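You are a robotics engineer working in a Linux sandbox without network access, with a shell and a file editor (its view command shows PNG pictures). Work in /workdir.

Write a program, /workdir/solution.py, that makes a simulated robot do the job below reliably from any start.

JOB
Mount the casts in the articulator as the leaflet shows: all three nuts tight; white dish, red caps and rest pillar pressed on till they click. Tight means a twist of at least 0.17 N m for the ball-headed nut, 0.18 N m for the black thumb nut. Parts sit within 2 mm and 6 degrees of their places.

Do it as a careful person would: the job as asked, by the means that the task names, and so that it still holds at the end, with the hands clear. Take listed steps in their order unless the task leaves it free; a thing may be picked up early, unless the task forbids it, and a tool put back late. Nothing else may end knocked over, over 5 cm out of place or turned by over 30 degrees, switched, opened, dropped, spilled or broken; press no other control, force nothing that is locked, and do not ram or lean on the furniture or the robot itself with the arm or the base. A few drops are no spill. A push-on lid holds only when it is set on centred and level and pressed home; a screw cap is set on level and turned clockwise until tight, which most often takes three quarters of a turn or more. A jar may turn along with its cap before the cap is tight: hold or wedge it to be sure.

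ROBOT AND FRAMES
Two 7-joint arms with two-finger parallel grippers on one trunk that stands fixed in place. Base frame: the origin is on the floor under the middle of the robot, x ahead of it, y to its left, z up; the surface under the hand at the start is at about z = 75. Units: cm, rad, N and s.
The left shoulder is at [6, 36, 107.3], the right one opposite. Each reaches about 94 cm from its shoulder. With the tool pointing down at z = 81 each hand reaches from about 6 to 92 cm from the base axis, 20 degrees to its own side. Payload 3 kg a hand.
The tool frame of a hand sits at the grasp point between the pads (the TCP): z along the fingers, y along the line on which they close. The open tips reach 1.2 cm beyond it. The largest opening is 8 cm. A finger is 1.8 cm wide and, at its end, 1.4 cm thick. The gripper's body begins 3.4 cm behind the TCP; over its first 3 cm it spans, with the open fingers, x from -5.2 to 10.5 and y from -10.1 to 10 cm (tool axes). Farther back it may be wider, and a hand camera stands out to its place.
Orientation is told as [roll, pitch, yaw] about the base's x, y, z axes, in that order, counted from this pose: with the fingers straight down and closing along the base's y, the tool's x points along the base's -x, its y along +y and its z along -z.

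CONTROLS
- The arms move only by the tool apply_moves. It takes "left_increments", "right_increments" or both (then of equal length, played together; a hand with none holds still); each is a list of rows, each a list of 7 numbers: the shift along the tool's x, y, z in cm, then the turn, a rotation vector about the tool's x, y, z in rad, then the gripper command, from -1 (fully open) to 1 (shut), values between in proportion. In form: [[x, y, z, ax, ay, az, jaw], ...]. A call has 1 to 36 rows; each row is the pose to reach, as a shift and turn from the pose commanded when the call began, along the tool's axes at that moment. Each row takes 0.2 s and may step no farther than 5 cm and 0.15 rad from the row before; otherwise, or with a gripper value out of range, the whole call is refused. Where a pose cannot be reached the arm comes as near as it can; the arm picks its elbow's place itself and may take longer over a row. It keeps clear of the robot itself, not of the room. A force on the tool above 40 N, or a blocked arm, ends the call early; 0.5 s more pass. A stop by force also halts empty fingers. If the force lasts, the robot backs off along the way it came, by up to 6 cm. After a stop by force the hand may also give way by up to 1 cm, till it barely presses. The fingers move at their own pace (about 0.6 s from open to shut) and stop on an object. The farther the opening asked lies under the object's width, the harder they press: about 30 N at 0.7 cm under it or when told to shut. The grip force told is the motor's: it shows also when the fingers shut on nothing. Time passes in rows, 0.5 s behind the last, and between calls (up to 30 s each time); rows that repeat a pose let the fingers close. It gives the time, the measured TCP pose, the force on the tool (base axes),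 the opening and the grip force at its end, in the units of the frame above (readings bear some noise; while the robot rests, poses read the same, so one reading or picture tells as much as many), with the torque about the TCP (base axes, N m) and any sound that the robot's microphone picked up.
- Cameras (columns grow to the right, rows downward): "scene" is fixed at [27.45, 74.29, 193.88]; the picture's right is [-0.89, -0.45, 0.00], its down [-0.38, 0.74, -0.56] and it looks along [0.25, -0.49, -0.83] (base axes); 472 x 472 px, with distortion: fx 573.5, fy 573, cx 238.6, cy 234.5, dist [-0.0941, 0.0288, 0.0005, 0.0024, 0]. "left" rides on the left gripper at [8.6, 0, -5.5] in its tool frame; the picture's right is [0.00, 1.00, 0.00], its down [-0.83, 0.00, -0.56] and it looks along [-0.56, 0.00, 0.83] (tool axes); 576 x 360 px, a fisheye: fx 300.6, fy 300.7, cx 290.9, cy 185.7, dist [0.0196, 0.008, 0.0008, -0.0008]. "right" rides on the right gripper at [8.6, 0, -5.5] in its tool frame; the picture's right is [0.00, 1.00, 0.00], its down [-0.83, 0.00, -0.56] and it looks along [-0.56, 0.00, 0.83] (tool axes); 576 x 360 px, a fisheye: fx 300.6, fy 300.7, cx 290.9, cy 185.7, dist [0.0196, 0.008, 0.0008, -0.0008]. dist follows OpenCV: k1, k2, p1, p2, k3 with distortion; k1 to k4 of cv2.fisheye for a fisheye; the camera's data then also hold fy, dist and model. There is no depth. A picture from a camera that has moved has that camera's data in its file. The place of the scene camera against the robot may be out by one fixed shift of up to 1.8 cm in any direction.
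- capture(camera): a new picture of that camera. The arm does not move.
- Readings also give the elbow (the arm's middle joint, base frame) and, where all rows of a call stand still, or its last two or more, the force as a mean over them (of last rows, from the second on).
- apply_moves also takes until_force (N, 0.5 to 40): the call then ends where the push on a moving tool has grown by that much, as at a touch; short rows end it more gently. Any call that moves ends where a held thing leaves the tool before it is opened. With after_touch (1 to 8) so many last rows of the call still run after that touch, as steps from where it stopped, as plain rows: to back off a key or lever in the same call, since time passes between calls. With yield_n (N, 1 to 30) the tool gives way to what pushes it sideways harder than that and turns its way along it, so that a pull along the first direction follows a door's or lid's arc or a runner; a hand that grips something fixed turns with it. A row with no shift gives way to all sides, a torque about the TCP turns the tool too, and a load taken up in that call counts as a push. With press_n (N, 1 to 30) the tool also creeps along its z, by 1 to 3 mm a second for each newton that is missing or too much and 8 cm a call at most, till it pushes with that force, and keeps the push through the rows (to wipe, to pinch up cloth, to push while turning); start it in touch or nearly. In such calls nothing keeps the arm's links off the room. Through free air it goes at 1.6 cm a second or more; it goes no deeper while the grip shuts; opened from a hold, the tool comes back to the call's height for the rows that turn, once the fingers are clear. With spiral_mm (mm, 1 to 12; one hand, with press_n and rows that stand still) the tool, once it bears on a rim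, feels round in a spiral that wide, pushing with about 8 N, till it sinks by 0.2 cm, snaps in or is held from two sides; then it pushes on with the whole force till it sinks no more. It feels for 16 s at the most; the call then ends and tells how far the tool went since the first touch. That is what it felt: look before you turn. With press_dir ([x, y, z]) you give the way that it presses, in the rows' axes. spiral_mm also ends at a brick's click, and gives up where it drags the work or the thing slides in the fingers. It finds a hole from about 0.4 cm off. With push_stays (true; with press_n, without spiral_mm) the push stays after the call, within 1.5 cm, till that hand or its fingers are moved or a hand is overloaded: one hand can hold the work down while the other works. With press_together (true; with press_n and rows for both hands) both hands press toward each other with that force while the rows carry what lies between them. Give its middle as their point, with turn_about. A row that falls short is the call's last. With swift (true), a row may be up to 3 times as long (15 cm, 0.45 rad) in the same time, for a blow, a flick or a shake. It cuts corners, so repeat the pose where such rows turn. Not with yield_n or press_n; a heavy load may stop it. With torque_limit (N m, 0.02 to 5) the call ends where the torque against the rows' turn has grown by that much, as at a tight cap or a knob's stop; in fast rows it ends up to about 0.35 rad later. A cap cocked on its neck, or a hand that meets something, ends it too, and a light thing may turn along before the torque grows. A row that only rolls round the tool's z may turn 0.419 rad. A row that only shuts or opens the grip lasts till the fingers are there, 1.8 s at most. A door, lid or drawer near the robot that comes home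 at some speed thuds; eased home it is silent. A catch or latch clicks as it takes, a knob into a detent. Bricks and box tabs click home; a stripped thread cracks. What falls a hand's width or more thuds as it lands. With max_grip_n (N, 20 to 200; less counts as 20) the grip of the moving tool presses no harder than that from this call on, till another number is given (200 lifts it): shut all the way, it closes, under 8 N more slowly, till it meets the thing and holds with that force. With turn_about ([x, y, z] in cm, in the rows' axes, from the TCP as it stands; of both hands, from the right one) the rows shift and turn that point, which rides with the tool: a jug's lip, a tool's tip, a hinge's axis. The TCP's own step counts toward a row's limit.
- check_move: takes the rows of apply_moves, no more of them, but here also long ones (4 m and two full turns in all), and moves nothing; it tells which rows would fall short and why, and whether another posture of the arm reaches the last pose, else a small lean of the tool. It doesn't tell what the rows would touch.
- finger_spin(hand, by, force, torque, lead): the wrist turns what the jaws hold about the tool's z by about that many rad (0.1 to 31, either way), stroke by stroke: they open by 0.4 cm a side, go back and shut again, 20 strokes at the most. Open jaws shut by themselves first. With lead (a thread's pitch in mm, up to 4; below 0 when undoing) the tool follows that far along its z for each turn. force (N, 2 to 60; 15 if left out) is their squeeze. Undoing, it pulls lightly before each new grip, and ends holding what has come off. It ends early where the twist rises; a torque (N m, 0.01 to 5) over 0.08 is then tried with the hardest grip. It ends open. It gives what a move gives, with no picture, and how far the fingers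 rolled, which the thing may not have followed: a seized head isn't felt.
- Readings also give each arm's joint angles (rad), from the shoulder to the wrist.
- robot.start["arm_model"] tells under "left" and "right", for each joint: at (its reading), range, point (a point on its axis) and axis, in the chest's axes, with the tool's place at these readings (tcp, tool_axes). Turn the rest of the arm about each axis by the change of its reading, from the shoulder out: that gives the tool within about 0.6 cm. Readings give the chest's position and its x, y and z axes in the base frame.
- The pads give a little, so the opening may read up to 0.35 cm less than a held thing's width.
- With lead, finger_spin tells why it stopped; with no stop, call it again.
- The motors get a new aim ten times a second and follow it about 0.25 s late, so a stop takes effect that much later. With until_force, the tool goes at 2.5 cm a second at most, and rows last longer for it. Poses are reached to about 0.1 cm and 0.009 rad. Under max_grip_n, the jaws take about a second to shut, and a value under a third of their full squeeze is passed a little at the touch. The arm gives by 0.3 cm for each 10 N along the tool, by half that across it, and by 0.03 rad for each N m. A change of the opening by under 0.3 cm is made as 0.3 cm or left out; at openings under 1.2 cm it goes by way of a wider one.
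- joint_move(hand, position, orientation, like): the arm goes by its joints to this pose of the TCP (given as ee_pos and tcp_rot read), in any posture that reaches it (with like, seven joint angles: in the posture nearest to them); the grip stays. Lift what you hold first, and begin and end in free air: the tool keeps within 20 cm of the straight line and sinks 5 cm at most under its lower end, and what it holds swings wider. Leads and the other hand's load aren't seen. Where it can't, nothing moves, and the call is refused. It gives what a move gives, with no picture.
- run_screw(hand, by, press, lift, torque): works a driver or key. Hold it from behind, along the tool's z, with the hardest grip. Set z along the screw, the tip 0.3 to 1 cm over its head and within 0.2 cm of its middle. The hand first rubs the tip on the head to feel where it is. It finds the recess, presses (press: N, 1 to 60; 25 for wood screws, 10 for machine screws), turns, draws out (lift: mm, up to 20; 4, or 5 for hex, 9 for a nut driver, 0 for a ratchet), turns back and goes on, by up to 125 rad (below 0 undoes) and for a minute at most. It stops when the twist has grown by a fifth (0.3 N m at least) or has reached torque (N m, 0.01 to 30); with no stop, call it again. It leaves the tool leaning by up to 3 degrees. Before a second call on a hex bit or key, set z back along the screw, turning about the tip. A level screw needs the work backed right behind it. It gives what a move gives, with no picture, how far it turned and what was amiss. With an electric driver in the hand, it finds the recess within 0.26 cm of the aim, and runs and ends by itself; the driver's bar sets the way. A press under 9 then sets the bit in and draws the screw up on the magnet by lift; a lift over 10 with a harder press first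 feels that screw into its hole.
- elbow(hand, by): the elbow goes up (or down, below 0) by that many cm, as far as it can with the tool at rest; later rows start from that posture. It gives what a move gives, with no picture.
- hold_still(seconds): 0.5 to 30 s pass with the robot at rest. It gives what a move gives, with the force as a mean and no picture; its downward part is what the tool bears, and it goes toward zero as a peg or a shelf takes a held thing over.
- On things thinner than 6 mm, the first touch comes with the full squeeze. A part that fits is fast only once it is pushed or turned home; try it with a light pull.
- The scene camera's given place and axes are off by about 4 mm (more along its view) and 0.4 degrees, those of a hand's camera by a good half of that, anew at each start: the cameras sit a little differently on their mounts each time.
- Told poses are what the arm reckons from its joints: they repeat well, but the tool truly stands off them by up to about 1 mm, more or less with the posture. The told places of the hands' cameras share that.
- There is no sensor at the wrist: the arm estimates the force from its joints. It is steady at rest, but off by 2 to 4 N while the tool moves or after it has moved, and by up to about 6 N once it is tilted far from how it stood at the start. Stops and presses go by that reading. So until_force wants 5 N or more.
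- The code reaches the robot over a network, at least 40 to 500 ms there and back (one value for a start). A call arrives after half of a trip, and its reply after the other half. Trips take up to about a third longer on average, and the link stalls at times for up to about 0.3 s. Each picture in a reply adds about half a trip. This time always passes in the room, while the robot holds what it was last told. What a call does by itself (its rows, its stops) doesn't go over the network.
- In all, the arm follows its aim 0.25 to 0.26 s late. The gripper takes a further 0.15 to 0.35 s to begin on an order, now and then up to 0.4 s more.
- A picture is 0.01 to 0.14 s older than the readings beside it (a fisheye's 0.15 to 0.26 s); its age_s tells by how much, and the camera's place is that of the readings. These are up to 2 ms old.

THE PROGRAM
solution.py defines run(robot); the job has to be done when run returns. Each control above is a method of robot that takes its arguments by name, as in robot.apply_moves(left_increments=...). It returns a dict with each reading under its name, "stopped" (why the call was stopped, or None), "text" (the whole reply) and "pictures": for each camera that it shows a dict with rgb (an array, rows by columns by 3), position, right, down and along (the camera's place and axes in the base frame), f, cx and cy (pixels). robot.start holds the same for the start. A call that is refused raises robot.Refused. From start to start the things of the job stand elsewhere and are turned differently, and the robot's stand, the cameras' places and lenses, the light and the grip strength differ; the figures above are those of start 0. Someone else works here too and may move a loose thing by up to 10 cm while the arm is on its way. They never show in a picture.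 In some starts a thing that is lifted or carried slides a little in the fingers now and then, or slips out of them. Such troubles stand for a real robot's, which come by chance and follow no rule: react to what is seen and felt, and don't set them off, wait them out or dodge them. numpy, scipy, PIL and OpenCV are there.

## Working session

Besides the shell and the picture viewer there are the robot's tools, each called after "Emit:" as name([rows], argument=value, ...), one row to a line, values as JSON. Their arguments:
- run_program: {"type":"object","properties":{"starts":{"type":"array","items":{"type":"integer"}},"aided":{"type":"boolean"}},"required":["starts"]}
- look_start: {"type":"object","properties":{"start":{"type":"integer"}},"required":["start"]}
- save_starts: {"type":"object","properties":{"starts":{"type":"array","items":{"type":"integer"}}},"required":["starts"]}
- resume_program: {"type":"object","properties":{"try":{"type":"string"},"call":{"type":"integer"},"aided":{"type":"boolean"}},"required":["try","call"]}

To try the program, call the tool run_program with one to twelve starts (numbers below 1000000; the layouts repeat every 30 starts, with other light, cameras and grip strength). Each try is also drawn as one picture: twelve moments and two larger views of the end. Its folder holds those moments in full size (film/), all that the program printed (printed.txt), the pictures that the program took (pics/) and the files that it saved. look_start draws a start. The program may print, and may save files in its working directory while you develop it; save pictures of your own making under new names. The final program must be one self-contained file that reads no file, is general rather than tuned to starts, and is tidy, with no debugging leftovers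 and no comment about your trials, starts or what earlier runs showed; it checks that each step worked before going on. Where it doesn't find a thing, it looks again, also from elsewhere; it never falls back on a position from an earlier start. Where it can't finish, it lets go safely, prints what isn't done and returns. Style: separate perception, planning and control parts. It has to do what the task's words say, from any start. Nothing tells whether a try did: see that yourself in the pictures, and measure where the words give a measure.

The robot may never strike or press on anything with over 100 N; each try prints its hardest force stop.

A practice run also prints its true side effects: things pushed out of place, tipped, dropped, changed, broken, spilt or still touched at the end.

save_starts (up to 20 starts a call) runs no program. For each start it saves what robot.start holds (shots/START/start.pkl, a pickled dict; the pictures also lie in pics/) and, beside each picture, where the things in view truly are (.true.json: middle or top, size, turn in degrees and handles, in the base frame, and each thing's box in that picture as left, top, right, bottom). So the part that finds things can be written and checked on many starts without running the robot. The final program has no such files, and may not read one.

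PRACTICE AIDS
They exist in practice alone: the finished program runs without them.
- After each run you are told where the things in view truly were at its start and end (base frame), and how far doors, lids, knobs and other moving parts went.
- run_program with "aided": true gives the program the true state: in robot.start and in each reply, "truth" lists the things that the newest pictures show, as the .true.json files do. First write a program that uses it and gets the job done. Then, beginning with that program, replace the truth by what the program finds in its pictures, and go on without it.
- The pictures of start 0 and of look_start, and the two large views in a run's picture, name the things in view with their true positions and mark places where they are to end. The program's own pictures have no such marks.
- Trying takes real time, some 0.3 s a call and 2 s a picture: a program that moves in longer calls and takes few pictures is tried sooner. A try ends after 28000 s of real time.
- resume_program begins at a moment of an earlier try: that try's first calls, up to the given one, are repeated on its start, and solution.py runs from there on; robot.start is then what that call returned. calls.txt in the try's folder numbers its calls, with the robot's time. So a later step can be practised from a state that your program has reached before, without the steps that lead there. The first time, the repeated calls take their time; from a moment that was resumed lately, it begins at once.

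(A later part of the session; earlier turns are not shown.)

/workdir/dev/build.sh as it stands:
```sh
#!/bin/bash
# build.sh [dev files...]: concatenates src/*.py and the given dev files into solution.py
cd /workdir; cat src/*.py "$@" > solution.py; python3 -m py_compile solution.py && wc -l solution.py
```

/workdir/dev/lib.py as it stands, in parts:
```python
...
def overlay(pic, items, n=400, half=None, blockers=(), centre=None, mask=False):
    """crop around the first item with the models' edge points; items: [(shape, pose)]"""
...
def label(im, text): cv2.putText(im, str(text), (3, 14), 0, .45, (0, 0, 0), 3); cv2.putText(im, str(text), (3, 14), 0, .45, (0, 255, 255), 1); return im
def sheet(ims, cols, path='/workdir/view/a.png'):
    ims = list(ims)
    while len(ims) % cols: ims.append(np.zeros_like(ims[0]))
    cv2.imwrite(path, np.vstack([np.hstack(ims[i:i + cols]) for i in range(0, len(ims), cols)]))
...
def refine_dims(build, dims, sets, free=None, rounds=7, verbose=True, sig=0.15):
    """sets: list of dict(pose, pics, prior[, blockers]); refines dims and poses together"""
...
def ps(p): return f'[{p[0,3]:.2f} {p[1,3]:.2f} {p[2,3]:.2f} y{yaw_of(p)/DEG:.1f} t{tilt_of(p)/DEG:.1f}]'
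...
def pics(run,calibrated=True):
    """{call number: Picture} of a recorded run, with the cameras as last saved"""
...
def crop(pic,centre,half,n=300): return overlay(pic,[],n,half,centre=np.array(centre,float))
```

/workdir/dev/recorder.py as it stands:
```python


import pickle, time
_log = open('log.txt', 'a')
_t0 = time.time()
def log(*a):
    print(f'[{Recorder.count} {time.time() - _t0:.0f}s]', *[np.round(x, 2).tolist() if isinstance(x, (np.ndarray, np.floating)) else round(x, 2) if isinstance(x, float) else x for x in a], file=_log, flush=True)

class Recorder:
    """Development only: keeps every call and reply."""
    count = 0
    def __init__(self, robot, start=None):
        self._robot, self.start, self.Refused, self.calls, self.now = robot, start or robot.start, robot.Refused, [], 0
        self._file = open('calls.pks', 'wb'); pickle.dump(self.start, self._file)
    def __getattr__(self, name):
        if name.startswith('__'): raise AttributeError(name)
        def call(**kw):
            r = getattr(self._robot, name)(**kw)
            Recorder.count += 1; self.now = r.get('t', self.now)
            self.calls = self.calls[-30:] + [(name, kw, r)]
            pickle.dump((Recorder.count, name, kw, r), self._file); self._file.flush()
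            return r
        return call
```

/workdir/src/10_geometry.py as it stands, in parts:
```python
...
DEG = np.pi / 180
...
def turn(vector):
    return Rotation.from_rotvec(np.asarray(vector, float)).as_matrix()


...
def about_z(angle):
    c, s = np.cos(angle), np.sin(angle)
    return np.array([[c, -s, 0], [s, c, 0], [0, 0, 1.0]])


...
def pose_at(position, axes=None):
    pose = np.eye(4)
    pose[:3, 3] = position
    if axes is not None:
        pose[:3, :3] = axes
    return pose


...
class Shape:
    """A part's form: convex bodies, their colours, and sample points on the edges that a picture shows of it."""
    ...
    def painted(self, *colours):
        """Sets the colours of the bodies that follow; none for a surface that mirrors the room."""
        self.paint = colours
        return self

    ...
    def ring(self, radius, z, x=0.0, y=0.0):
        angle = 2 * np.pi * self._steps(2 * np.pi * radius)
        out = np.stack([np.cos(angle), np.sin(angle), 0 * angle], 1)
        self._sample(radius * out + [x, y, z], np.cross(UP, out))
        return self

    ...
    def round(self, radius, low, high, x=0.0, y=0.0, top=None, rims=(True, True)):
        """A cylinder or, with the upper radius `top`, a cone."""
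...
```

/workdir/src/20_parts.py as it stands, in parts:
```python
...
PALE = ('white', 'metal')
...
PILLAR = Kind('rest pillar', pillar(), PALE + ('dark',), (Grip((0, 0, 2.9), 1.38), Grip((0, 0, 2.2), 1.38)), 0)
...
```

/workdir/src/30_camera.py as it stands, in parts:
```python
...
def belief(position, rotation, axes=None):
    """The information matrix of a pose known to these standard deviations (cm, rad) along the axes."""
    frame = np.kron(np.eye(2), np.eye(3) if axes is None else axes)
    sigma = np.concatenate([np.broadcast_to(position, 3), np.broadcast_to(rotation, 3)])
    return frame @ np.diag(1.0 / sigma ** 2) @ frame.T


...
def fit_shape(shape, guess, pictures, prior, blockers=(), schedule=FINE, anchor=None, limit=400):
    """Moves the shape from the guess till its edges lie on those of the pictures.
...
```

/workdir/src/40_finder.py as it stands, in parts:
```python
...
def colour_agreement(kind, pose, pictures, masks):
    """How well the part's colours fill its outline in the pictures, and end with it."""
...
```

```bash
cd /workdir; dev/build.sh dev/recorder.py dev/hooks.py; cat dev/lib.py; cat dev/t8.py; cat dev/t9.py; ls runs
```

```text
2682 solution.py
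"""loads the source parts into one namespace for offline work"""
import glob, pickle, sys
for _f in sorted(glob.glob('/workdir/src/*.py')): exec(compile(open(_f).read(), _f, 'exec'), globals())
def gam(im, g=0.7): return np.clip(255 * (np.clip(im, 0, 255) / 255.) ** g, 0, 255).astype(np.uint8)
def oldpics(run, err=None):
    out = []; cams = {n: Camera(np.eye(4) if err is None else err[n]) for n in ('left', 'right')}
    for p in pickle.load(open(f'/workdir/runs/{run}/log.pkl', 'rb')):
        q = Picture(p, pose_at(p['tcp'], p['R']), p['width'], cams[p['hand']]); q.tag, q.hand, q.truth = p['tag'], p['hand'], p['truth']; out.append(q)
    return out
def overlay(pic, items, n=400, half=None, blockers=(), centre=None, mask=False):
    """crop around the first item with the models' edge points; items: [(shape, pose)]"""
    if centre is None: centre = apply(items[0][1], items[0][0].middle)
    half = half or items[0][0].radius * 1.15
    c = pic.project(centre); h = half * 300 / np.linalg.norm(centre - pic.eye); s = n / (2 * h)
    M = np.array([[s, 0, n / 2 - s * c[0]], [0, s, n / 2 - s * c[1]]])
    src = pic.rgb * (0.7 + 0.3 * pic.clear[..., None]) if mask else pic.rgb
    im = np.ascontiguousarray(gam(cv2.warpAffine(src, M, (n, n), flags=cv2.INTER_CUBIC))[..., ::-1])
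    for k, (shape, pose) in enumerate(items):
        e = EdgeSearch(shape, pose, pic, 3, list(blockers) + items[:k] + items[k + 1:])
        if not e.count: continue
        q = e.match(pose, 1.8)[2]
        for uv, w in zip(e.pixels * s + M[:, 2], q):
            cv2.circle(im, tuple(int(v) for v in np.round(uv * 8)), 9, (0, 255, 0) if w > 0.35 else (255, 0, 255), -1, cv2.LINE_AA, 3)
    return np.ascontiguousarray(im[::-1, ::-1])
def label(im, text): cv2.putText(im, str(text), (3, 14), 0, .45, (0, 0, 0), 3); cv2.putText(im, str(text), (3, 14), 0, .45, (0, 255, 255), 1); return im
def sheet(ims, cols, path='/workdir/view/a.png'):
    ims = list(ims)
    while len(ims) % cols: ims.append(np.zeros_like(ims[0]))
    cv2.imwrite(path, np.vstack([np.hstack(ims[i:i + cols]) for i in range(0, len(ims), cols)]))
def plane_view(pic, pose, z, half, res, step=1):
    import cam
    n = int(2 * half / res); X, Y = np.meshgrid((np.arange(n) + .5) * res - half, half - (np.arange(n) + .5) * res)
    im = pic.sample(pic.rgb, pic.project(apply(pose, np.stack([X, Y, 0 * X + z], -1))))
    return cam.grid(np.ascontiguousarray(gam(im)[..., ::-1]), -half, -half, res, step, True)
def side_view(pic, pose, half, res, zc):
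    import cam
    d = apply(inverse(pose), pic.eye); ex = unit(np.cross(UP, d * [1, 1, 0]))
    n = int(2 * half / res); X, Y = np.meshgrid((np.arange(n) + .5) * res - half, zc + half - (np.arange(n) + .5) * res)
    im = pic.sample(pic.rgb, pic.project(apply(pose, X[..., None] * ex + Y[..., None] * UP)))
    return cam.grid(np.ascontiguousarray(gam(im)[..., ::-1]), -half, -zc - half, res, .5, True)
def refine_dims(build, dims, sets, free=None, rounds=7, verbose=True, sig=0.15):
    """sets: list of dict(pose, pics, prior[, blockers]); refines dims and poses together"""
    free = list(dims) if free is None else free; d0 = dict(dims); dims = dict(dims); anchors = [s['pose'].copy() for s in sets]
    for it in range(rounds):
        spread = [4, 3, 2, 1.5, 1.2, 1, 1, 1, 1, 1][it]; shape = build(**dims); alts = [build(**{**dims, k: dims[k] + 1e-4}) for k in free]
        n = len(free); N = np.zeros((n + 6 * len(sets),) * 2); b = np.zeros(len(N)); N[:n, :n] = np.eye(n) / sig ** 2; b[:n] = -np.array([dims[k] - d0[k] for k in free]) / sig ** 2; sc = []
        for j, s in enumerate(sets):
            pose = s['pose']; pivot = apply(pose, shape.middle); sl = slice(n + 6 * j, n + 6 * j + 6); N[sl, sl] += s['prior']
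            b[sl] -= s['prior'] @ np.concatenate([pose[:3, 3] - anchors[j][:3, 3], turn_of(pose[:3, :3] @ anchors[j][:3, :3].T)])
            for pic in s['pics']:
                e = EdgeSearch(shape, pose, pic, 6, s.get('blockers', ()), limit=5000)
                if not e.count: continue
                P, miss, q = e.match(pose, spread); eye = apply(inverse(pose), pic.eye); J = np.zeros((e.count, len(N))); base = shape.edges_from(eye)[0]
                for k, a in enumerate(alts):
                    pts = a.edges_from(eye)[0]
                    if len(pts) == len(base): J[:, k] = (((pts - base)[e.index] / 1e-4) @ pose[:3, :3].T * e.gradient).sum(1)
                J[:, sl] = np.hstack([e.gradient, np.cross(P - pivot, e.gradient)]); W = J * (q / (0.6 * spread) ** 2)[:, None]; N += W.T @ J; b += W.T @ miss; sc.append(q.mean())
        x = np.linalg.solve(N, b)
        for k, v in zip(free, x): dims[k] += v
        for j, s in enumerate(sets):
            st = x[n + 6 * j:n + 6 * j + 6]; s['pose'] = shifted(turned_about(s['pose'], turn(st[3:]), apply(s['pose'], shape.middle)), st[:3])
    if verbose: print(build.__name__, {k: round(float(v), 3) for k, v in dims.items()}, np.round(np.mean(sc), 2))
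    return dims
def reply_pose(r, n): return pose_at(r[n + '_ee_pos'], Rotation.from_euler('xyz', r[n + '_tcp_rot']).as_matrix() @ DOWN)
def runpics(run, err=None):
    start, calls = pickle.load(open(f'/workdir/runs/{run}/calls.pkl', 'rb')); out = []; last = start; cams = {n: Camera(np.eye(4) if err is None else err[n]) for n in ('left', 'right')}
    for k, (name, kw, r) in enumerate(calls):
        if 'left_ee_pos' in r: last = r
        if name == 'capture' and kw['camera'] != 'scene':
            n = kw['camera']; q = Picture(r['pictures'][n], reply_pose(last, n), last[n + '_gripper_width'], cams[n]); q.hand, q.truth, q.call = n, r.get('truth'), k + 1; out.append(q)
    return start, out
def alltruth(pics):
    out = []
    for p in pics:
        for t in p.truth or []:
            if not any(o['name'] == t['name'] and np.linalg.norm(np.subtract(o['centre'], t['centre'])) < 1 for o in out): out.append(t)
    return out
NAMES={'ball-headed nut':NUT,'black thumb nut':THUMB_NUT,'blue mounted cast':BLUE_CAST,'blue mounting plate':BLUE_PLATE,'cross brace':BRACE,'incisal pin':PIN,'lower articulator frame':LOWER,'orange mounting plate':ORANGE_PLATE,'red joint cap':CAP,'red wax bite':WAX,'square post':POST,'upper articulator frame':UPPER,'white incisal dish':DISH,'yellow mounted cast':YELLOW_CAST}
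def tkind(t): return NAMES.get(t['name'],PILLAR)
def tpose(t):
    k=tkind(t); R=about_z(t['yaw']*DEG); m=k.shape.middle*[0,1,0] if k is not WAX else np.zeros(3)
    return pose_at(np.array([*t['centre'][:2],t['foot_top_z'][0]])-R@m,R)
def shotpics(s):
    import truth
    st=pickle.load(open(f'/workdir/shots/{s}/start.pkl','rb')); out=[]
    for n in('left','right'):
        p=Picture(st['pictures'][n],reply_pose(st,n),8.0,Camera()); p.hand=n; out.append(p)
    return st,out,truth.truth(s)
def showcalls(run,a,b):
    st,calls=pickle.load(open(f'/workdir/runs/{run}/calls.pkl','rb'))
    for k in range(a-1,min(b,len(calls))):
        name,kw,r=calls[k]
        if name=='capture': print(k+1,'capture',kw['camera']); continue
        n='left' if 'left_increments' in kw or kw.get('hand')=='left' else 'right'; rows=kw.get(n+'_increments')
        print(k+1,n[0],len(rows) if rows else name,np.round(rows[-1],2).tolist() if rows else '',{a:(np.round(b,2).tolist() if not isinstance(b,str) else b) for a,b in kw.items() if 'incr' not in a},'->',r[n+'_ee_pos'],r[n+'_tcp_rot'],r[n+'_force'],r[n+'_gripper_width'],(r['stopped'] or '')[:60])
def loadcalls(run):
    f=open(f'/workdir/runs/{run}/calls.pks','rb'); start=pickle.load(f); calls=[]
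    try:
        while True: calls.append(pickle.load(f))
    except Exception: pass
    return start,calls
class FakeRobot:
    def __init__(s,start): s.start=start
def ps(p): return f'[{p[0,3]:.2f} {p[1,3]:.2f} {p[2,3]:.2f} y{yaw_of(p)/DEG:.1f} t{tilt_of(p)/DEG:.1f}]'
KINDS={k.name:k for k in [LOWER]+[s.kind for s in LEAFLET]}
def freeze_scene(s):
    pp=lambda L:[(p.kind.name,p.pose,p.rating) for p in L]; d=s.desk
    return dict(desk=(d.front,d.right,d.left,d.mats,d.leaflet,d.rough),frame=s.frame.pose,loose=pp(s.loose),mounted=pp(s.mounted),holders=s.holders)
def thaw(S):
    pp=lambda L:[Part(KINDS[n],p,r) for n,p,r in L]
    return Scene(Desk(*S['desk']),Part(LOWER,S['frame'],.5),pp(S['loose']),pp(S['mounted']),S['holders'],S['frame'])
def calllist(run,a,b,joints=False):
    st,calls=loadcalls(run)
    for k,name,kw,r in calls:
        if not a<=k<=b or name=='capture': continue
        n='left' if 'left_increments' in kw or kw.get('hand')=='left' else 'right'; rows=kw.get(n+'_increments')
        print(k,n[0],len(rows) if rows else name,f"t{r['t']:.0f}",np.round(r[n+'_ee_pos'],1).tolist(),np.round(np.array(r[n+'_tcp_rot'])/DEG).astype(int).tolist(),*([np.round(r[n+'_joint angles'],1).tolist(),np.round(r[n+'_elbow']).astype(int).tolist()] if joints else [r[n+'_force'],r[n+'_gripper_width']]),(r['stopped'] or '')[11:60])
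def jointsel(run,n):
    st,calls=loadcalls(run); return [(k,r) for k,name,kw,r in calls if n+'_increments' in kw or kw.get('hand')==n]
def pics(run,calibrated=True):
    """{call number: Picture} of a recorded run, with the cameras as last saved"""
    st,calls=loadcalls(run); cams={n:Camera() for n in('left','right')}; out={}; last=st
    S=sorted(glob.glob(f'/workdir/runs/{run}/state*.pkl'))
    if S and calibrated:
        for n,c in zip(cams,pickle.load(open(S[0],'rb'))['cams']): cams[n].mount_error,cams[n].table_tone=c[:2]
    for k,name,kw,r in calls:
        if 'left_ee_pos' in r: last=r
        if name=='capture':
            n=kw['camera']; q=Picture(r['pictures'][n],reply_pose(last,n),last[n+'_gripper_width'],cams[n]); q.hand,q.truth,q.call=n,r.get('truth'),k; out[k]=q
    return out
def state(run,n): return thaw(pickle.load(open(f'/workdir/runs/{run}/state{n}.pkl','rb')))
def crop(pic,centre,half,n=300): return overlay(pic,[],n,half,centre=np.array(centre,float))
from lib import *
import time,os
for run in sys.argv[1:]:
    st,P=runpics(run); P=P[:8]; f=f'/tmp/scene_{run}.pkl'
    if not os.path.exists(f):
        for n in('left','right'):
            Q=[p for p in P if p.hand==n]; learn_table_tone(Q); calibrate_on_fingers(Q[0])
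        pickle.dump(freeze_scene(find_scene(P)),open(f,'wb'))
    scene=thaw(pickle.load(open(f,'rb'))); arms=[Arm(FakeRobot(st),n) for n in('left','right')]
    for p in scene.loose:
        if p.kind is DISH and tilt_of(p.pose)>3: p.pose=pose_at(p.middle-[0,0,.7])
    t0=time.time(); scene.site=choose_site(arms,scene); print(run,'site',ps(scene.frame.pose),ps(scene.site),'%.1f'%(time.time()-t0)); out=[]
    def show(part,m):
        global t0
        if not m: out.append(part.kind.name+' NONE')
        else:
            a,b=part.pose@m.grasp,m.target@m.grasp
            out.append(f"{part.kind.name[:6]} {m.arm.name[0]} {np.arccos(-a[2,2])/DEG:.0f}/{np.arccos(-b[2,2])/DEG:.0f}"+('' if m.settled is None else f' STOP t{tilt_of(part.pose)/DEG:.0f}>{tilt_of(m.target)/DEG:.0f}>{tilt_of(m.settled)/DEG:.0f}@{m.target[0,3]:.0f},{m.target[1,3]:.0f}')+(f' {time.time()-t0:.0f}s' if time.time()-t0>2 else ''))
        t0=time.time()
    while (part:=part_in_the_way(arms,scene)):
        m=Planner(arms,scene,part).stopover(); show(part,m)
        if not m: break
        part.pose=steadied(part.kind,m.settled)
    if scene.site is not scene.frame.pose: show(scene.frame,Planner(arms,scene,scene.frame).direct(scene.site)); scene.frame.pose=scene.site
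    for step in LEAFLET:
        part=[p for p in scene.loose if p.kind is step.kind][0]
        for stops in range(6):
            m=Planner(arms,scene,part).toward(scene.frame.pose@scene.place_of(step),step.twist>0,stops); show(part,m)
            if m and len(viewpoints(m.arm,scene,part,part.pose@m.grasp))<2: out.append('NOVIEW')
            if not m or m.settled is None: break
            part.pose=steadied(part.kind,m.settled)
        scene.loose.remove(part); scene.mounted.append(Part(step.kind,pose_at(step.place)))
    print('   ',' | '.join(out))
from lib import *
import time
run='008_start35'
st,P=runpics(run); arms=[Arm(FakeRobot(st),n) for n in('left','right')]
for kind,r,place,yaw in ((CAP,2,(50,-22),0),(CAP,2,(88,-22),1),(NUT,2,(50,-22),0),(NUT,2,(50,22),3),(NUT,2,(86,-22),2),(NUT,0,(30,-36),2),(CAP,0,(27,-32),2),(DISH,2,(50,-22),0),(THUMB_NUT,1,(50,-22),0),(POST,1,(50,-22),0),(PIN,1,(50,-22),0),(ORANGE_PLATE,1,(50,-22),0),(WAX,0,(34,39),2),(BLUE_CAST,0,(35,36),1)):
    scene=thaw(pickle.load(open(f'/tmp/scene_{run}.pkl','rb'))); scene.desk.front=23
    part=Part(kind,pose_at([*place,scene.desk.level(np.array(place))],about_z(yaw))@kind.rests[r],.5); scene.loose=[part]
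    n=[k for k,s in enumerate(LEAFLET) if s.kind is kind][0]; step=LEAFLET[n]; scene.mounted=[Part(s.kind,pose_at(s.place)) for s in LEAFLET[:n]]; out=[]; t0=time.time()
    for stops in range(5):
        m=Planner(arms,scene,part).toward(scene.frame.pose@scene.place_of(step),step.twist>0,stops)
        if not m: out.append('NONE'); break
        a,b=part.pose@m.grasp,m.target@m.grasp
        out.append(f"{m.arm.name[0]} {np.arccos(-a[2,2])/DEG*np.sign(a[2,0]):.0f}/{np.arccos(-b[2,2])/DEG*np.sign(b[2,0]):.0f} pad{inverse(m.grasp)[:3,3].round(1).tolist() if 0 else ''}"+('' if m.settled is None else f' t{tilt_of(part.pose)/DEG:.0f}>{tilt_of(m.target)/DEG:.0f}>{tilt_of(m.settled)/DEG:.0f}@{m.target[0,3]:.0f},{m.target[1,3]:.0f}')+(' NOVIEW' if len(viewpoints(m.arm,scene,part,a))<2 else ''))
        if m.settled is None: break
        part.pose=steadied(kind,m.settled)
    print(kind.name,place,' | '.join(out),f'{time.time()-t0:.0f}s')
002_start1
004_start1
005_start1
006_start12
006_start3
007_start1
008_start30
008_start31
008_start32
008_start33
008_start34
008_start35
009_start22
010_start22
011_start22
012_start1
012_start22
012_start24
012_start26
013_start24
014_start22
015_start22
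016_start22
```

```bash
cd /workdir; for r in 012_start1 012_start22 012_start24 012_start26; do echo $r; grep -a -i "pillar" runs/$r/log.txt | cut -c1-260 | tail -8; grep -a scene runs/$r/log.txt | sed 's/.*\(rest pil[^|]*\).*/\1/'; done
```

```text
012_start1
rest pil 0.34 27,-35 t90 
012_start22
[530 2639s]   find rest pillar 0.9s 0.41 [54.37 -24.39 76.48 y87.7 t86.9] mid [56.31, -24.42, 76.58] 0.13 []
[545 2674s]   find rest pillar 0.9s 0.15 [56.19 -24.33 75.80 y-89.6 t0.0] mid [56.19, -24.33, 77.75] 0.18 []
[545 2675s]   find rest pillar 0.5s 0.15 [56.19 -24.33 75.80 y-89.6 t0.0] mid [56.19, -24.33, 77.75] 0.18 []
[549 2683s]   find rest pillar 0.6s 0.26 [56.27 -24.32 75.80 y-82.5 t0.1] mid [56.27, -24.32, 77.75] 0.18 []
[553 2692s]   find rest pillar 0.8s 0.12 [56.12 -24.33 75.80 y-47.3 t0.1] mid [56.12, -24.33, 77.75] 0.15 []
[553 2692s]   find rest pillar 0.4s 0.12 [56.12 -24.33 75.80 y-47.3 t0.1] mid [56.12, -24.33, 77.75] 0.15 []
[557 2701s]   find rest pillar 0.6s 0.26 [56.24 -24.26 75.80 y-82.1 t0.0] mid [56.24, -24.26, 77.75] 0.07 []
[557 2701s] !! SETBACK Setback('the rest pillar is not where it was')
rest pil 0.28 66,-34 t100 
012_start24
rest pil 0.41 48,-50 t90 
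012_start26
rest pil 0.46 64,-31 t90 
```

```bash
cd /workdir/dev; grep -a -n "" ../runs/012_start22/log.txt | awk -F'[][ ]' '$2>=470' | cut -c1-220 | tail -50; cat > /tmp/p1.py <<'E'
from lib import *
P=pics('012_start22')
ims=[]
for k in (479,481,513,515): 
    if k in P: ims.append(label(crop(P[k],[66,-34,76.2],3.0,400),k))
for k in (528,530,543,545,547,549,551,553):
    if k in P: ims.append(label(crop(P[k],[56.2,-24.3,77.5 if k>535 else 76.5],3.0,400),k))
sheet(ims,4)
E
python3 /tmp/p1.py 2>&1 || (cp /tmp/p1.py p1.py; python3 p1.py)
```

```text
362:[477 2532s]   mounted 0.63 n68 g-0.5 [4.59 5.53 12.34 y0.0 t1.2] meant [4.62 5.53 12.40 y0.0 t0.0] []
363:[477 2532s] == 16 rest pillar t 1278.5
364:[477 2533s]   plan none 0.1s
365:[477 2533s]   plan 0.2s right stop [54.56 -25.48 76.50 y120.0 t90.0]->[54.56 -25.48 76.50 y120.0 t90.0] open 3.18 at [0.0, 0.91, 3.02] lean 17.78 7.5 yaw 13.74 30.0
366:[481 2543s]   find rest pillar 0.6s 0.18 [64.15 -33.98 76.54 y100.0 t102.3] mid [66.03, -33.64, 76.12] 0.22 []
367:[481 2543s]   find rest pillar 0.4s 0.18 [64.15 -33.98 76.54 y100.0 t102.3] mid [66.03, -33.64, 76.12] 0.22 []
368:[485 2552s]   find rest pillar 0.6s 0.14 [64.18 -33.98 76.48 y101.6 t95.5] mid [66.08, -33.59, 76.29] 0.33 []
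369:[485 2552s]   find rest pillar 0.3s 0.14 [64.18 -33.98 76.48 y101.6 t95.5] mid [66.08, -33.59, 76.29] 0.33 []
370:[485 2552s] !! SETBACK Setback('the rest pillar is not where it was')
371:[511 2595s]   find rest pillar 2.9s 0.25 [64.38 -33.85 76.47 y-80.4 t100.6] mid [66.26, -33.53, 76.11] False []
372:[511 2595s]   plan none 0.1s
373:[511 2595s]   plan 0.3s right stop [69.75 -29.45 75.70 y-180.0 t90.0]->[69.75 -29.45 75.70 y-180.0 t90.0] open 2.58 at [0.0, 0.6, 2.9] lean 10.56 0.0 yaw 9.66 90.0
374:[515 2607s]   find rest pillar 0.7s 0.32 [64.18 -33.72 77.06 y97.0 t111.4] mid [65.99, -33.57, 76.35] 0.36 []
375:[515 2607s]   plan none 0.1s
376:[515 2607s]   plan 0.1s right stop [54.30 -24.50 76.50 y90.0 t90.0]->[54.30 -24.50 76.50 y90.0 t90.0] open 2.08 at [0.0, 0.79, 2.8] lean 13.86 7.5 yaw 4.83 0.0
377:[517 2611s]   recheck 0.28 [65.98, -33.54, 76.37] [64.17 -33.71 77.07 y95.2 t111.2]
378:[519 2613s]   hover [0.03, -0.03, 0.03] [0.1, -0.1, 0.2] [2.7, 2.1, 1.0]
379:[520 2615s]   lower False [-0.04, -0.03, -0.06] [-0.1, 0.4, 0.1]  [2.4, -1.3, -0.6]
380:[522 2618s]   picked 1.35 42.7 hold-plan [-0.03, 0.0, -0.03] [-0.1, -0.4, 0.1]
381:[524 2625s]   lower True [0.0, 0.03, 0.8] [-0.0, 0.1, 0.3] [26.90 -10.25 1.65 y170.1 t89.8] [1.8, -1.2, 0.2]
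382:[526 2628s]   plan none 0.1s
383:[526 2628s]   plan 0.2s right stop [56.12 -24.28 75.89 y30.0 t7.5]->[56.25 -24.50 75.80 y30.0 t0.0] open 3.18 at [0.0, 1.05, 2.93] lean 30.0 52.5 yaw -180.0 120.0
384:[530 2639s]   find rest pillar 0.9s 0.41 [54.37 -24.39 76.48 y87.7 t86.9] mid [56.31, -24.42, 76.58] 0.13 []
385:[530 2639s]   plan none 0.1s
386:[530 2639s]   plan 0.1s right stop [56.12 -24.28 75.89 y30.0 t7.5]->[56.25 -24.50 75.80 y30.0 t0.0] open 3.18 at [0.0, 0.8, 3.36] lean 26.9 52.5 yaw 179.19 120.0
387:[532 2643s]   recheck 0.37 [56.33, -24.42, 76.54] [54.38 -24.39 76.53 y89.1 t89.9]
388:[534 2645s]   hover [0.07, -0.01, 0.05] [-0.2, -0.2, -0.1] [3.5, -0.3, 1.5]
389:[535 2646s]   lower False [-0.04, 0.02, -0.02] [-0.4, 0.2, -0.1]  [2.2, -0.5, 1.9]
390:[537 2649s]   picked 1.39 43.3 hold-plan [0.02, 0.01, -0.03] [-0.1, 0.4, -0.1]
391:[539 2660s]   lower True [-0.03, 0.04, 0.75] [0.1, 0.1, 0.3] [26.97 -8.47 0.98 y110.1 t7.2] [3.7, 2.3, 0.0]
392:[541 2662s]   plan 0.1s right direct open 3.18 at [0.0, 0.0, 3.2] lean 0.0 0.04 yaw 15.0 10.26
393:[545 2674s]   find rest pillar 0.9s 0.15 [56.19 -24.33 75.80 y-89.6 t0.0] mid [56.19, -24.33, 77.75] 0.18 []
394:[545 2675s]   find rest pillar 0.5s 0.15 [56.19 -24.33 75.80 y-89.6 t0.0] mid [56.19, -24.33, 77.75] 0.18 []
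395:[549 2683s]   find rest pillar 0.6s 0.26 [56.27 -24.32 75.80 y-82.5 t0.1] mid [56.27, -24.32, 77.75] 0.18 []
396:[553 2692s]   find rest pillar 0.8s 0.12 [56.12 -24.33 75.80 y-47.3 t0.1] mid [56.12, -24.33, 77.75] 0.15 []
397:[553 2692s]   find rest pillar 0.4s 0.12 [56.12 -24.33 75.80 y-47.3 t0.1] mid [56.12, -24.33, 77.75] 0.15 []
398:[557 2701s]   find rest pillar 0.6s 0.26 [56.24 -24.26 75.80 y-82.1 t0.0] mid [56.24, -24.26, 77.75] 0.07 []
399:[557 2701s] !! SETBACK Setback('the rest pillar is not where it was')
400:[558 2703s]   STOP stopped in row 6 (right hand): the arm was blocked (forearm on something outside); the commanded pose is now the measured one [45.51 -29.83 99.23 y12.2 t174.9]
401:[558 2703s] !! SETBACK Setback('the right arm stopped on its way (stopped in row 6 (right hand): the arm was blocked (forearm on something outside); the commanded pose is now the measured one)')
402:[559 2705s]   STOP stopped in row 3 (right hand): the arm was blocked (forearm on something outside); the commanded pose is now the measured one [44.56 -30.59 100.04 y11.6 t174.0]
403:[559 2705s] !! SETBACK Setback('the right arm stopped on its way (stopped in row 3 (right hand): the arm was blocked (forearm on something outside); the commanded pose is now the measured one)')
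404:[560 2706s]   STOP stopped in row 3 (right hand): the arm was blocked; the commanded pose is now the measured one [43.09 -31.70 101.14 y18.1 t171.9]
405:[560 2706s] !! SETBACK Setback('the right arm stopped on its way (stopped in row 3 (right hand): the arm was blocked; the commanded pose is now the measured one)')
406:[561 2707s]   STOP stopped in row 3 (right hand): the arm was blocked (forearm on something outside); the commanded pose is now the measured one [42.18 -32.77 102.30 y13.3 t170.9]
407:[561 2707s] !! SETBACK Setback('the right arm stopped on its way (stopped in row 3 (right hand): the arm was blocked (forearm on something outside); the commanded pose is now the measured one)')
408:[562 2709s]   STOP stopped in row 3 (right hand): the arm was blocked (forearm on something outside); the commanded pose is now the measured one [41.38 -33.58 103.20 y12.0 t169.9]
409:[562 2709s] !! SETBACK Setback('the right arm stopped on its way (stopped in row 3 (right hand): the arm was blocked (forearm on something outside); the commanded pose is now the measured one)')
410:[562 2709s] end None
411:[563 2710s]   STOP stopped in row 3 (right hand): the arm was blocked (forearm on something outside); the commanded pose is now the measured one [40.55 -34.34 104.17 y9.6 t168.7]
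Traceback (most recent call last):
  File "/tmp/p1.py", line 1, in <module>
    from lib import *
ModuleNotFoundError: No module named 'lib'
```

View /workdir/view/a.png

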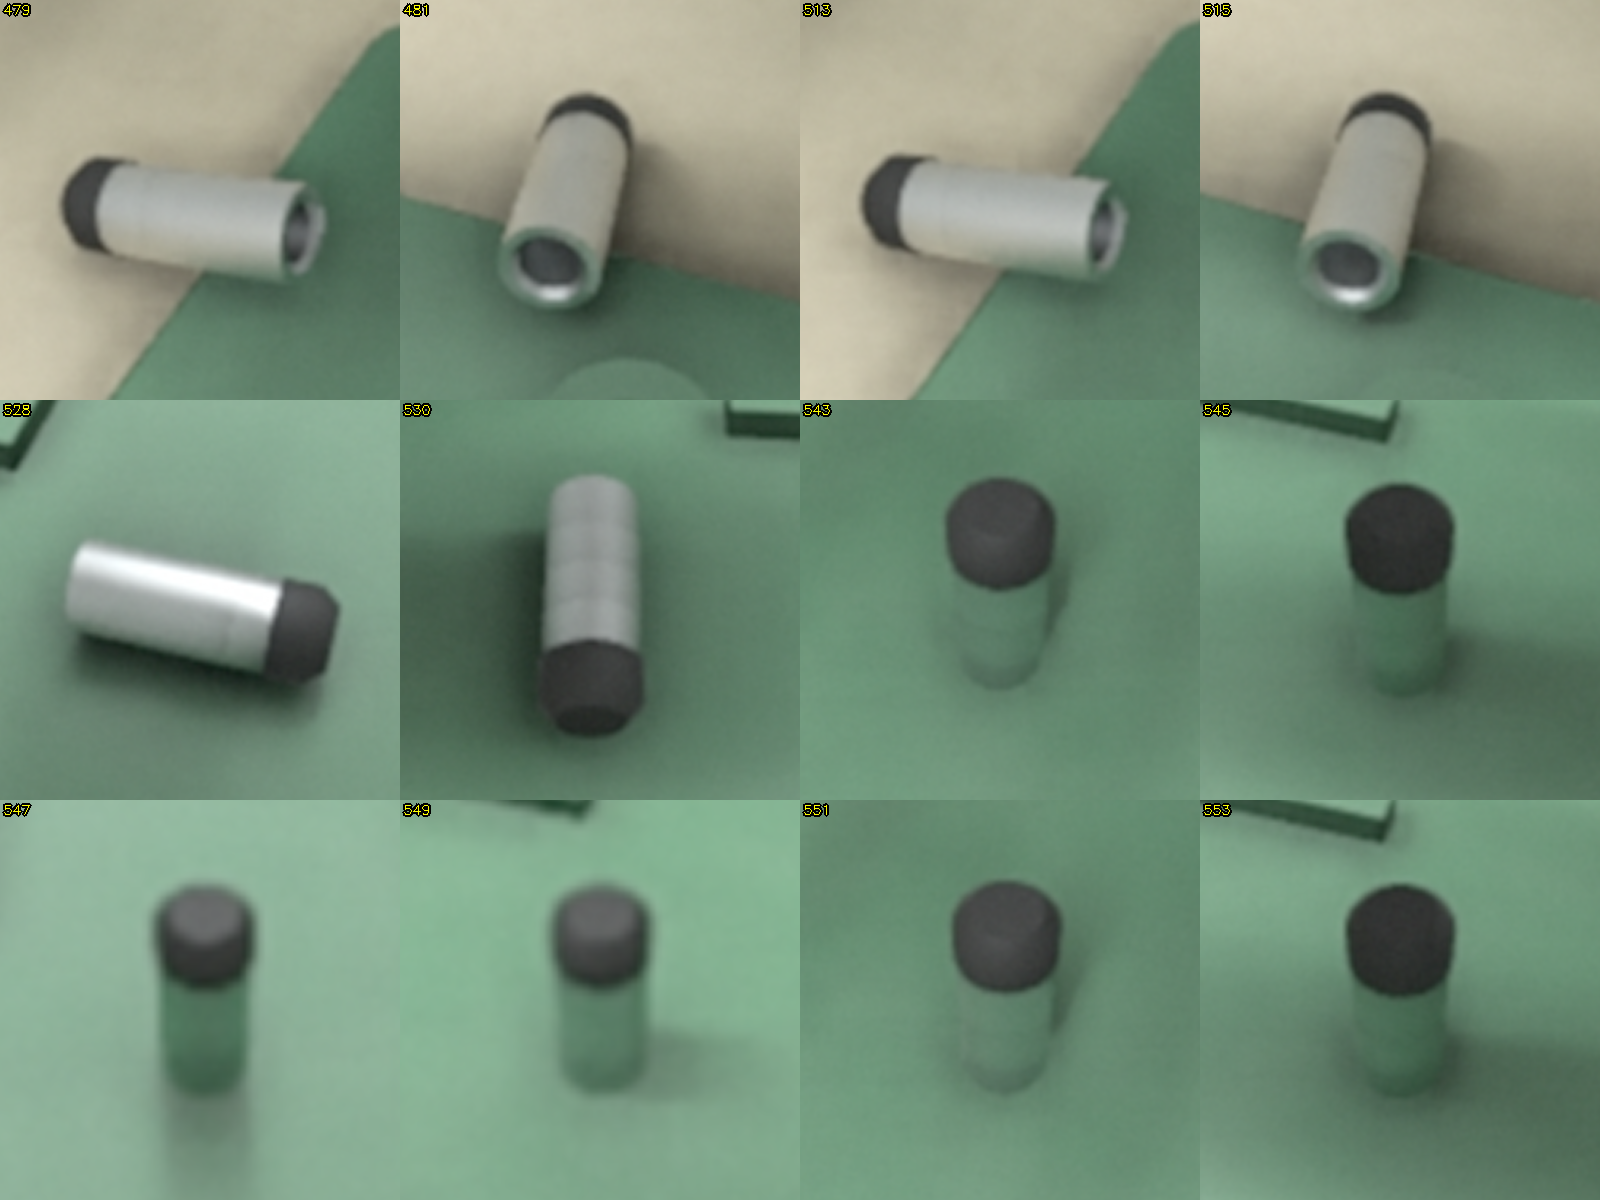

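```bash
cd /workdir/dev; cat > p1.py <<'E'
from lib import *
P=pics('012_start22')
def build(r=0.68,h=3.0,bore=0.5,R=0.7,h2=3.55,H=3.9,top=0.49,z0=0.0):
    shape = Shape(0.12).painted(*PALE, 'mirror').round(r, z0, h, rims=(True,False)).ring(bore, z0)
    shape.painted('dark').round(R, h, h2, rims=(True, False))
    return shape.round(R, h2, H, top=top, rims=(False, True))
def pz(p,yaw,t): return pose_at(p, about_z(yaw*DEG)@turn([t*DEG,0,0]))
sets=[dict(pose=pz([64.17,-33.71,77.07],95.2,111.2),pics=[P[k] for k in(479,481,513,515,517)],prior=belief(.5,.2)),
dict(pose=pz([54.38,-24.39,76.5],89,90),pics=[P[k] for k in(528,530,532)],prior=belief([.5,.5,.03],.2)),
dict(pose=pz([56.2,-24.33,75.8],0,0),pics=[P[k] for k in(543,545,547,549,551,553)],prior=belief([.5,.5,.03],.005))]
print([ps(s['pose']) for s in sets])
d=refine_dims(build,dict(r=0.68,h=3.0,bore=0.5,R=0.7,h2=3.55,H=3.9,top=0.49),sets,rounds=9)
print([ps(s['pose']) for s in sets])
sh=build(**d); ims=[]
for s in sets:
    for p in s['pics'][:4]: ims.append(label(overlay(p,[(sh,s['pose'])],400,2.6),p.call))
    K=replace(PILLAR,shape=sh); pp=s['pics'][:2]
    for k in (PILLAR,K):
        f=fit_shape(k.shape,s['pose'],pp,belief(.3,.1)); print(ps(f.pose),round(f.score,2),round(f.growth,3),round(colour_agreement(k,f.pose,pp,[p.clear for p in pp]),2))
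sheet(ims,4)
E
python3 p1.py
```

```text
['[64.17 -33.71 77.07 y95.2 t111.2]', '[54.38 -24.39 76.50 y89.0 t90.0]', '[56.20 -24.33 75.80 y0.0 t0.0]']
build {'r': 0.692, 'h': 2.972, 'bore': 0.536, 'R': 0.736, 'h2': 3.549, 'H': 3.878, 'top': 0.493} 0.48
['[64.19 -33.72 77.01 y95.4 t111.0]', '[54.40 -24.39 76.48 y89.1 t89.3]', '[56.22 -24.33 75.79 y-0.0 t0.8]']
[64.22 -33.72 76.99 y95.1 t111.7] 0.65 0.016 0.62
[64.21 -33.73 76.99 y95.5 t111.2] 0.68 0.002 0.61
[54.37 -24.39 76.35 y89.2 t87.3] 0.61 0.008 0.68
[54.38 -24.39 76.37 y89.2 t88.1] 0.64 0.008 0.67
[56.21 -24.33 75.75 y0.0 t0.5] 0.44 0.015 0.64
[56.20 -24.31 75.82 y0.0 t0.4] 0.49 0.001 0.62
```

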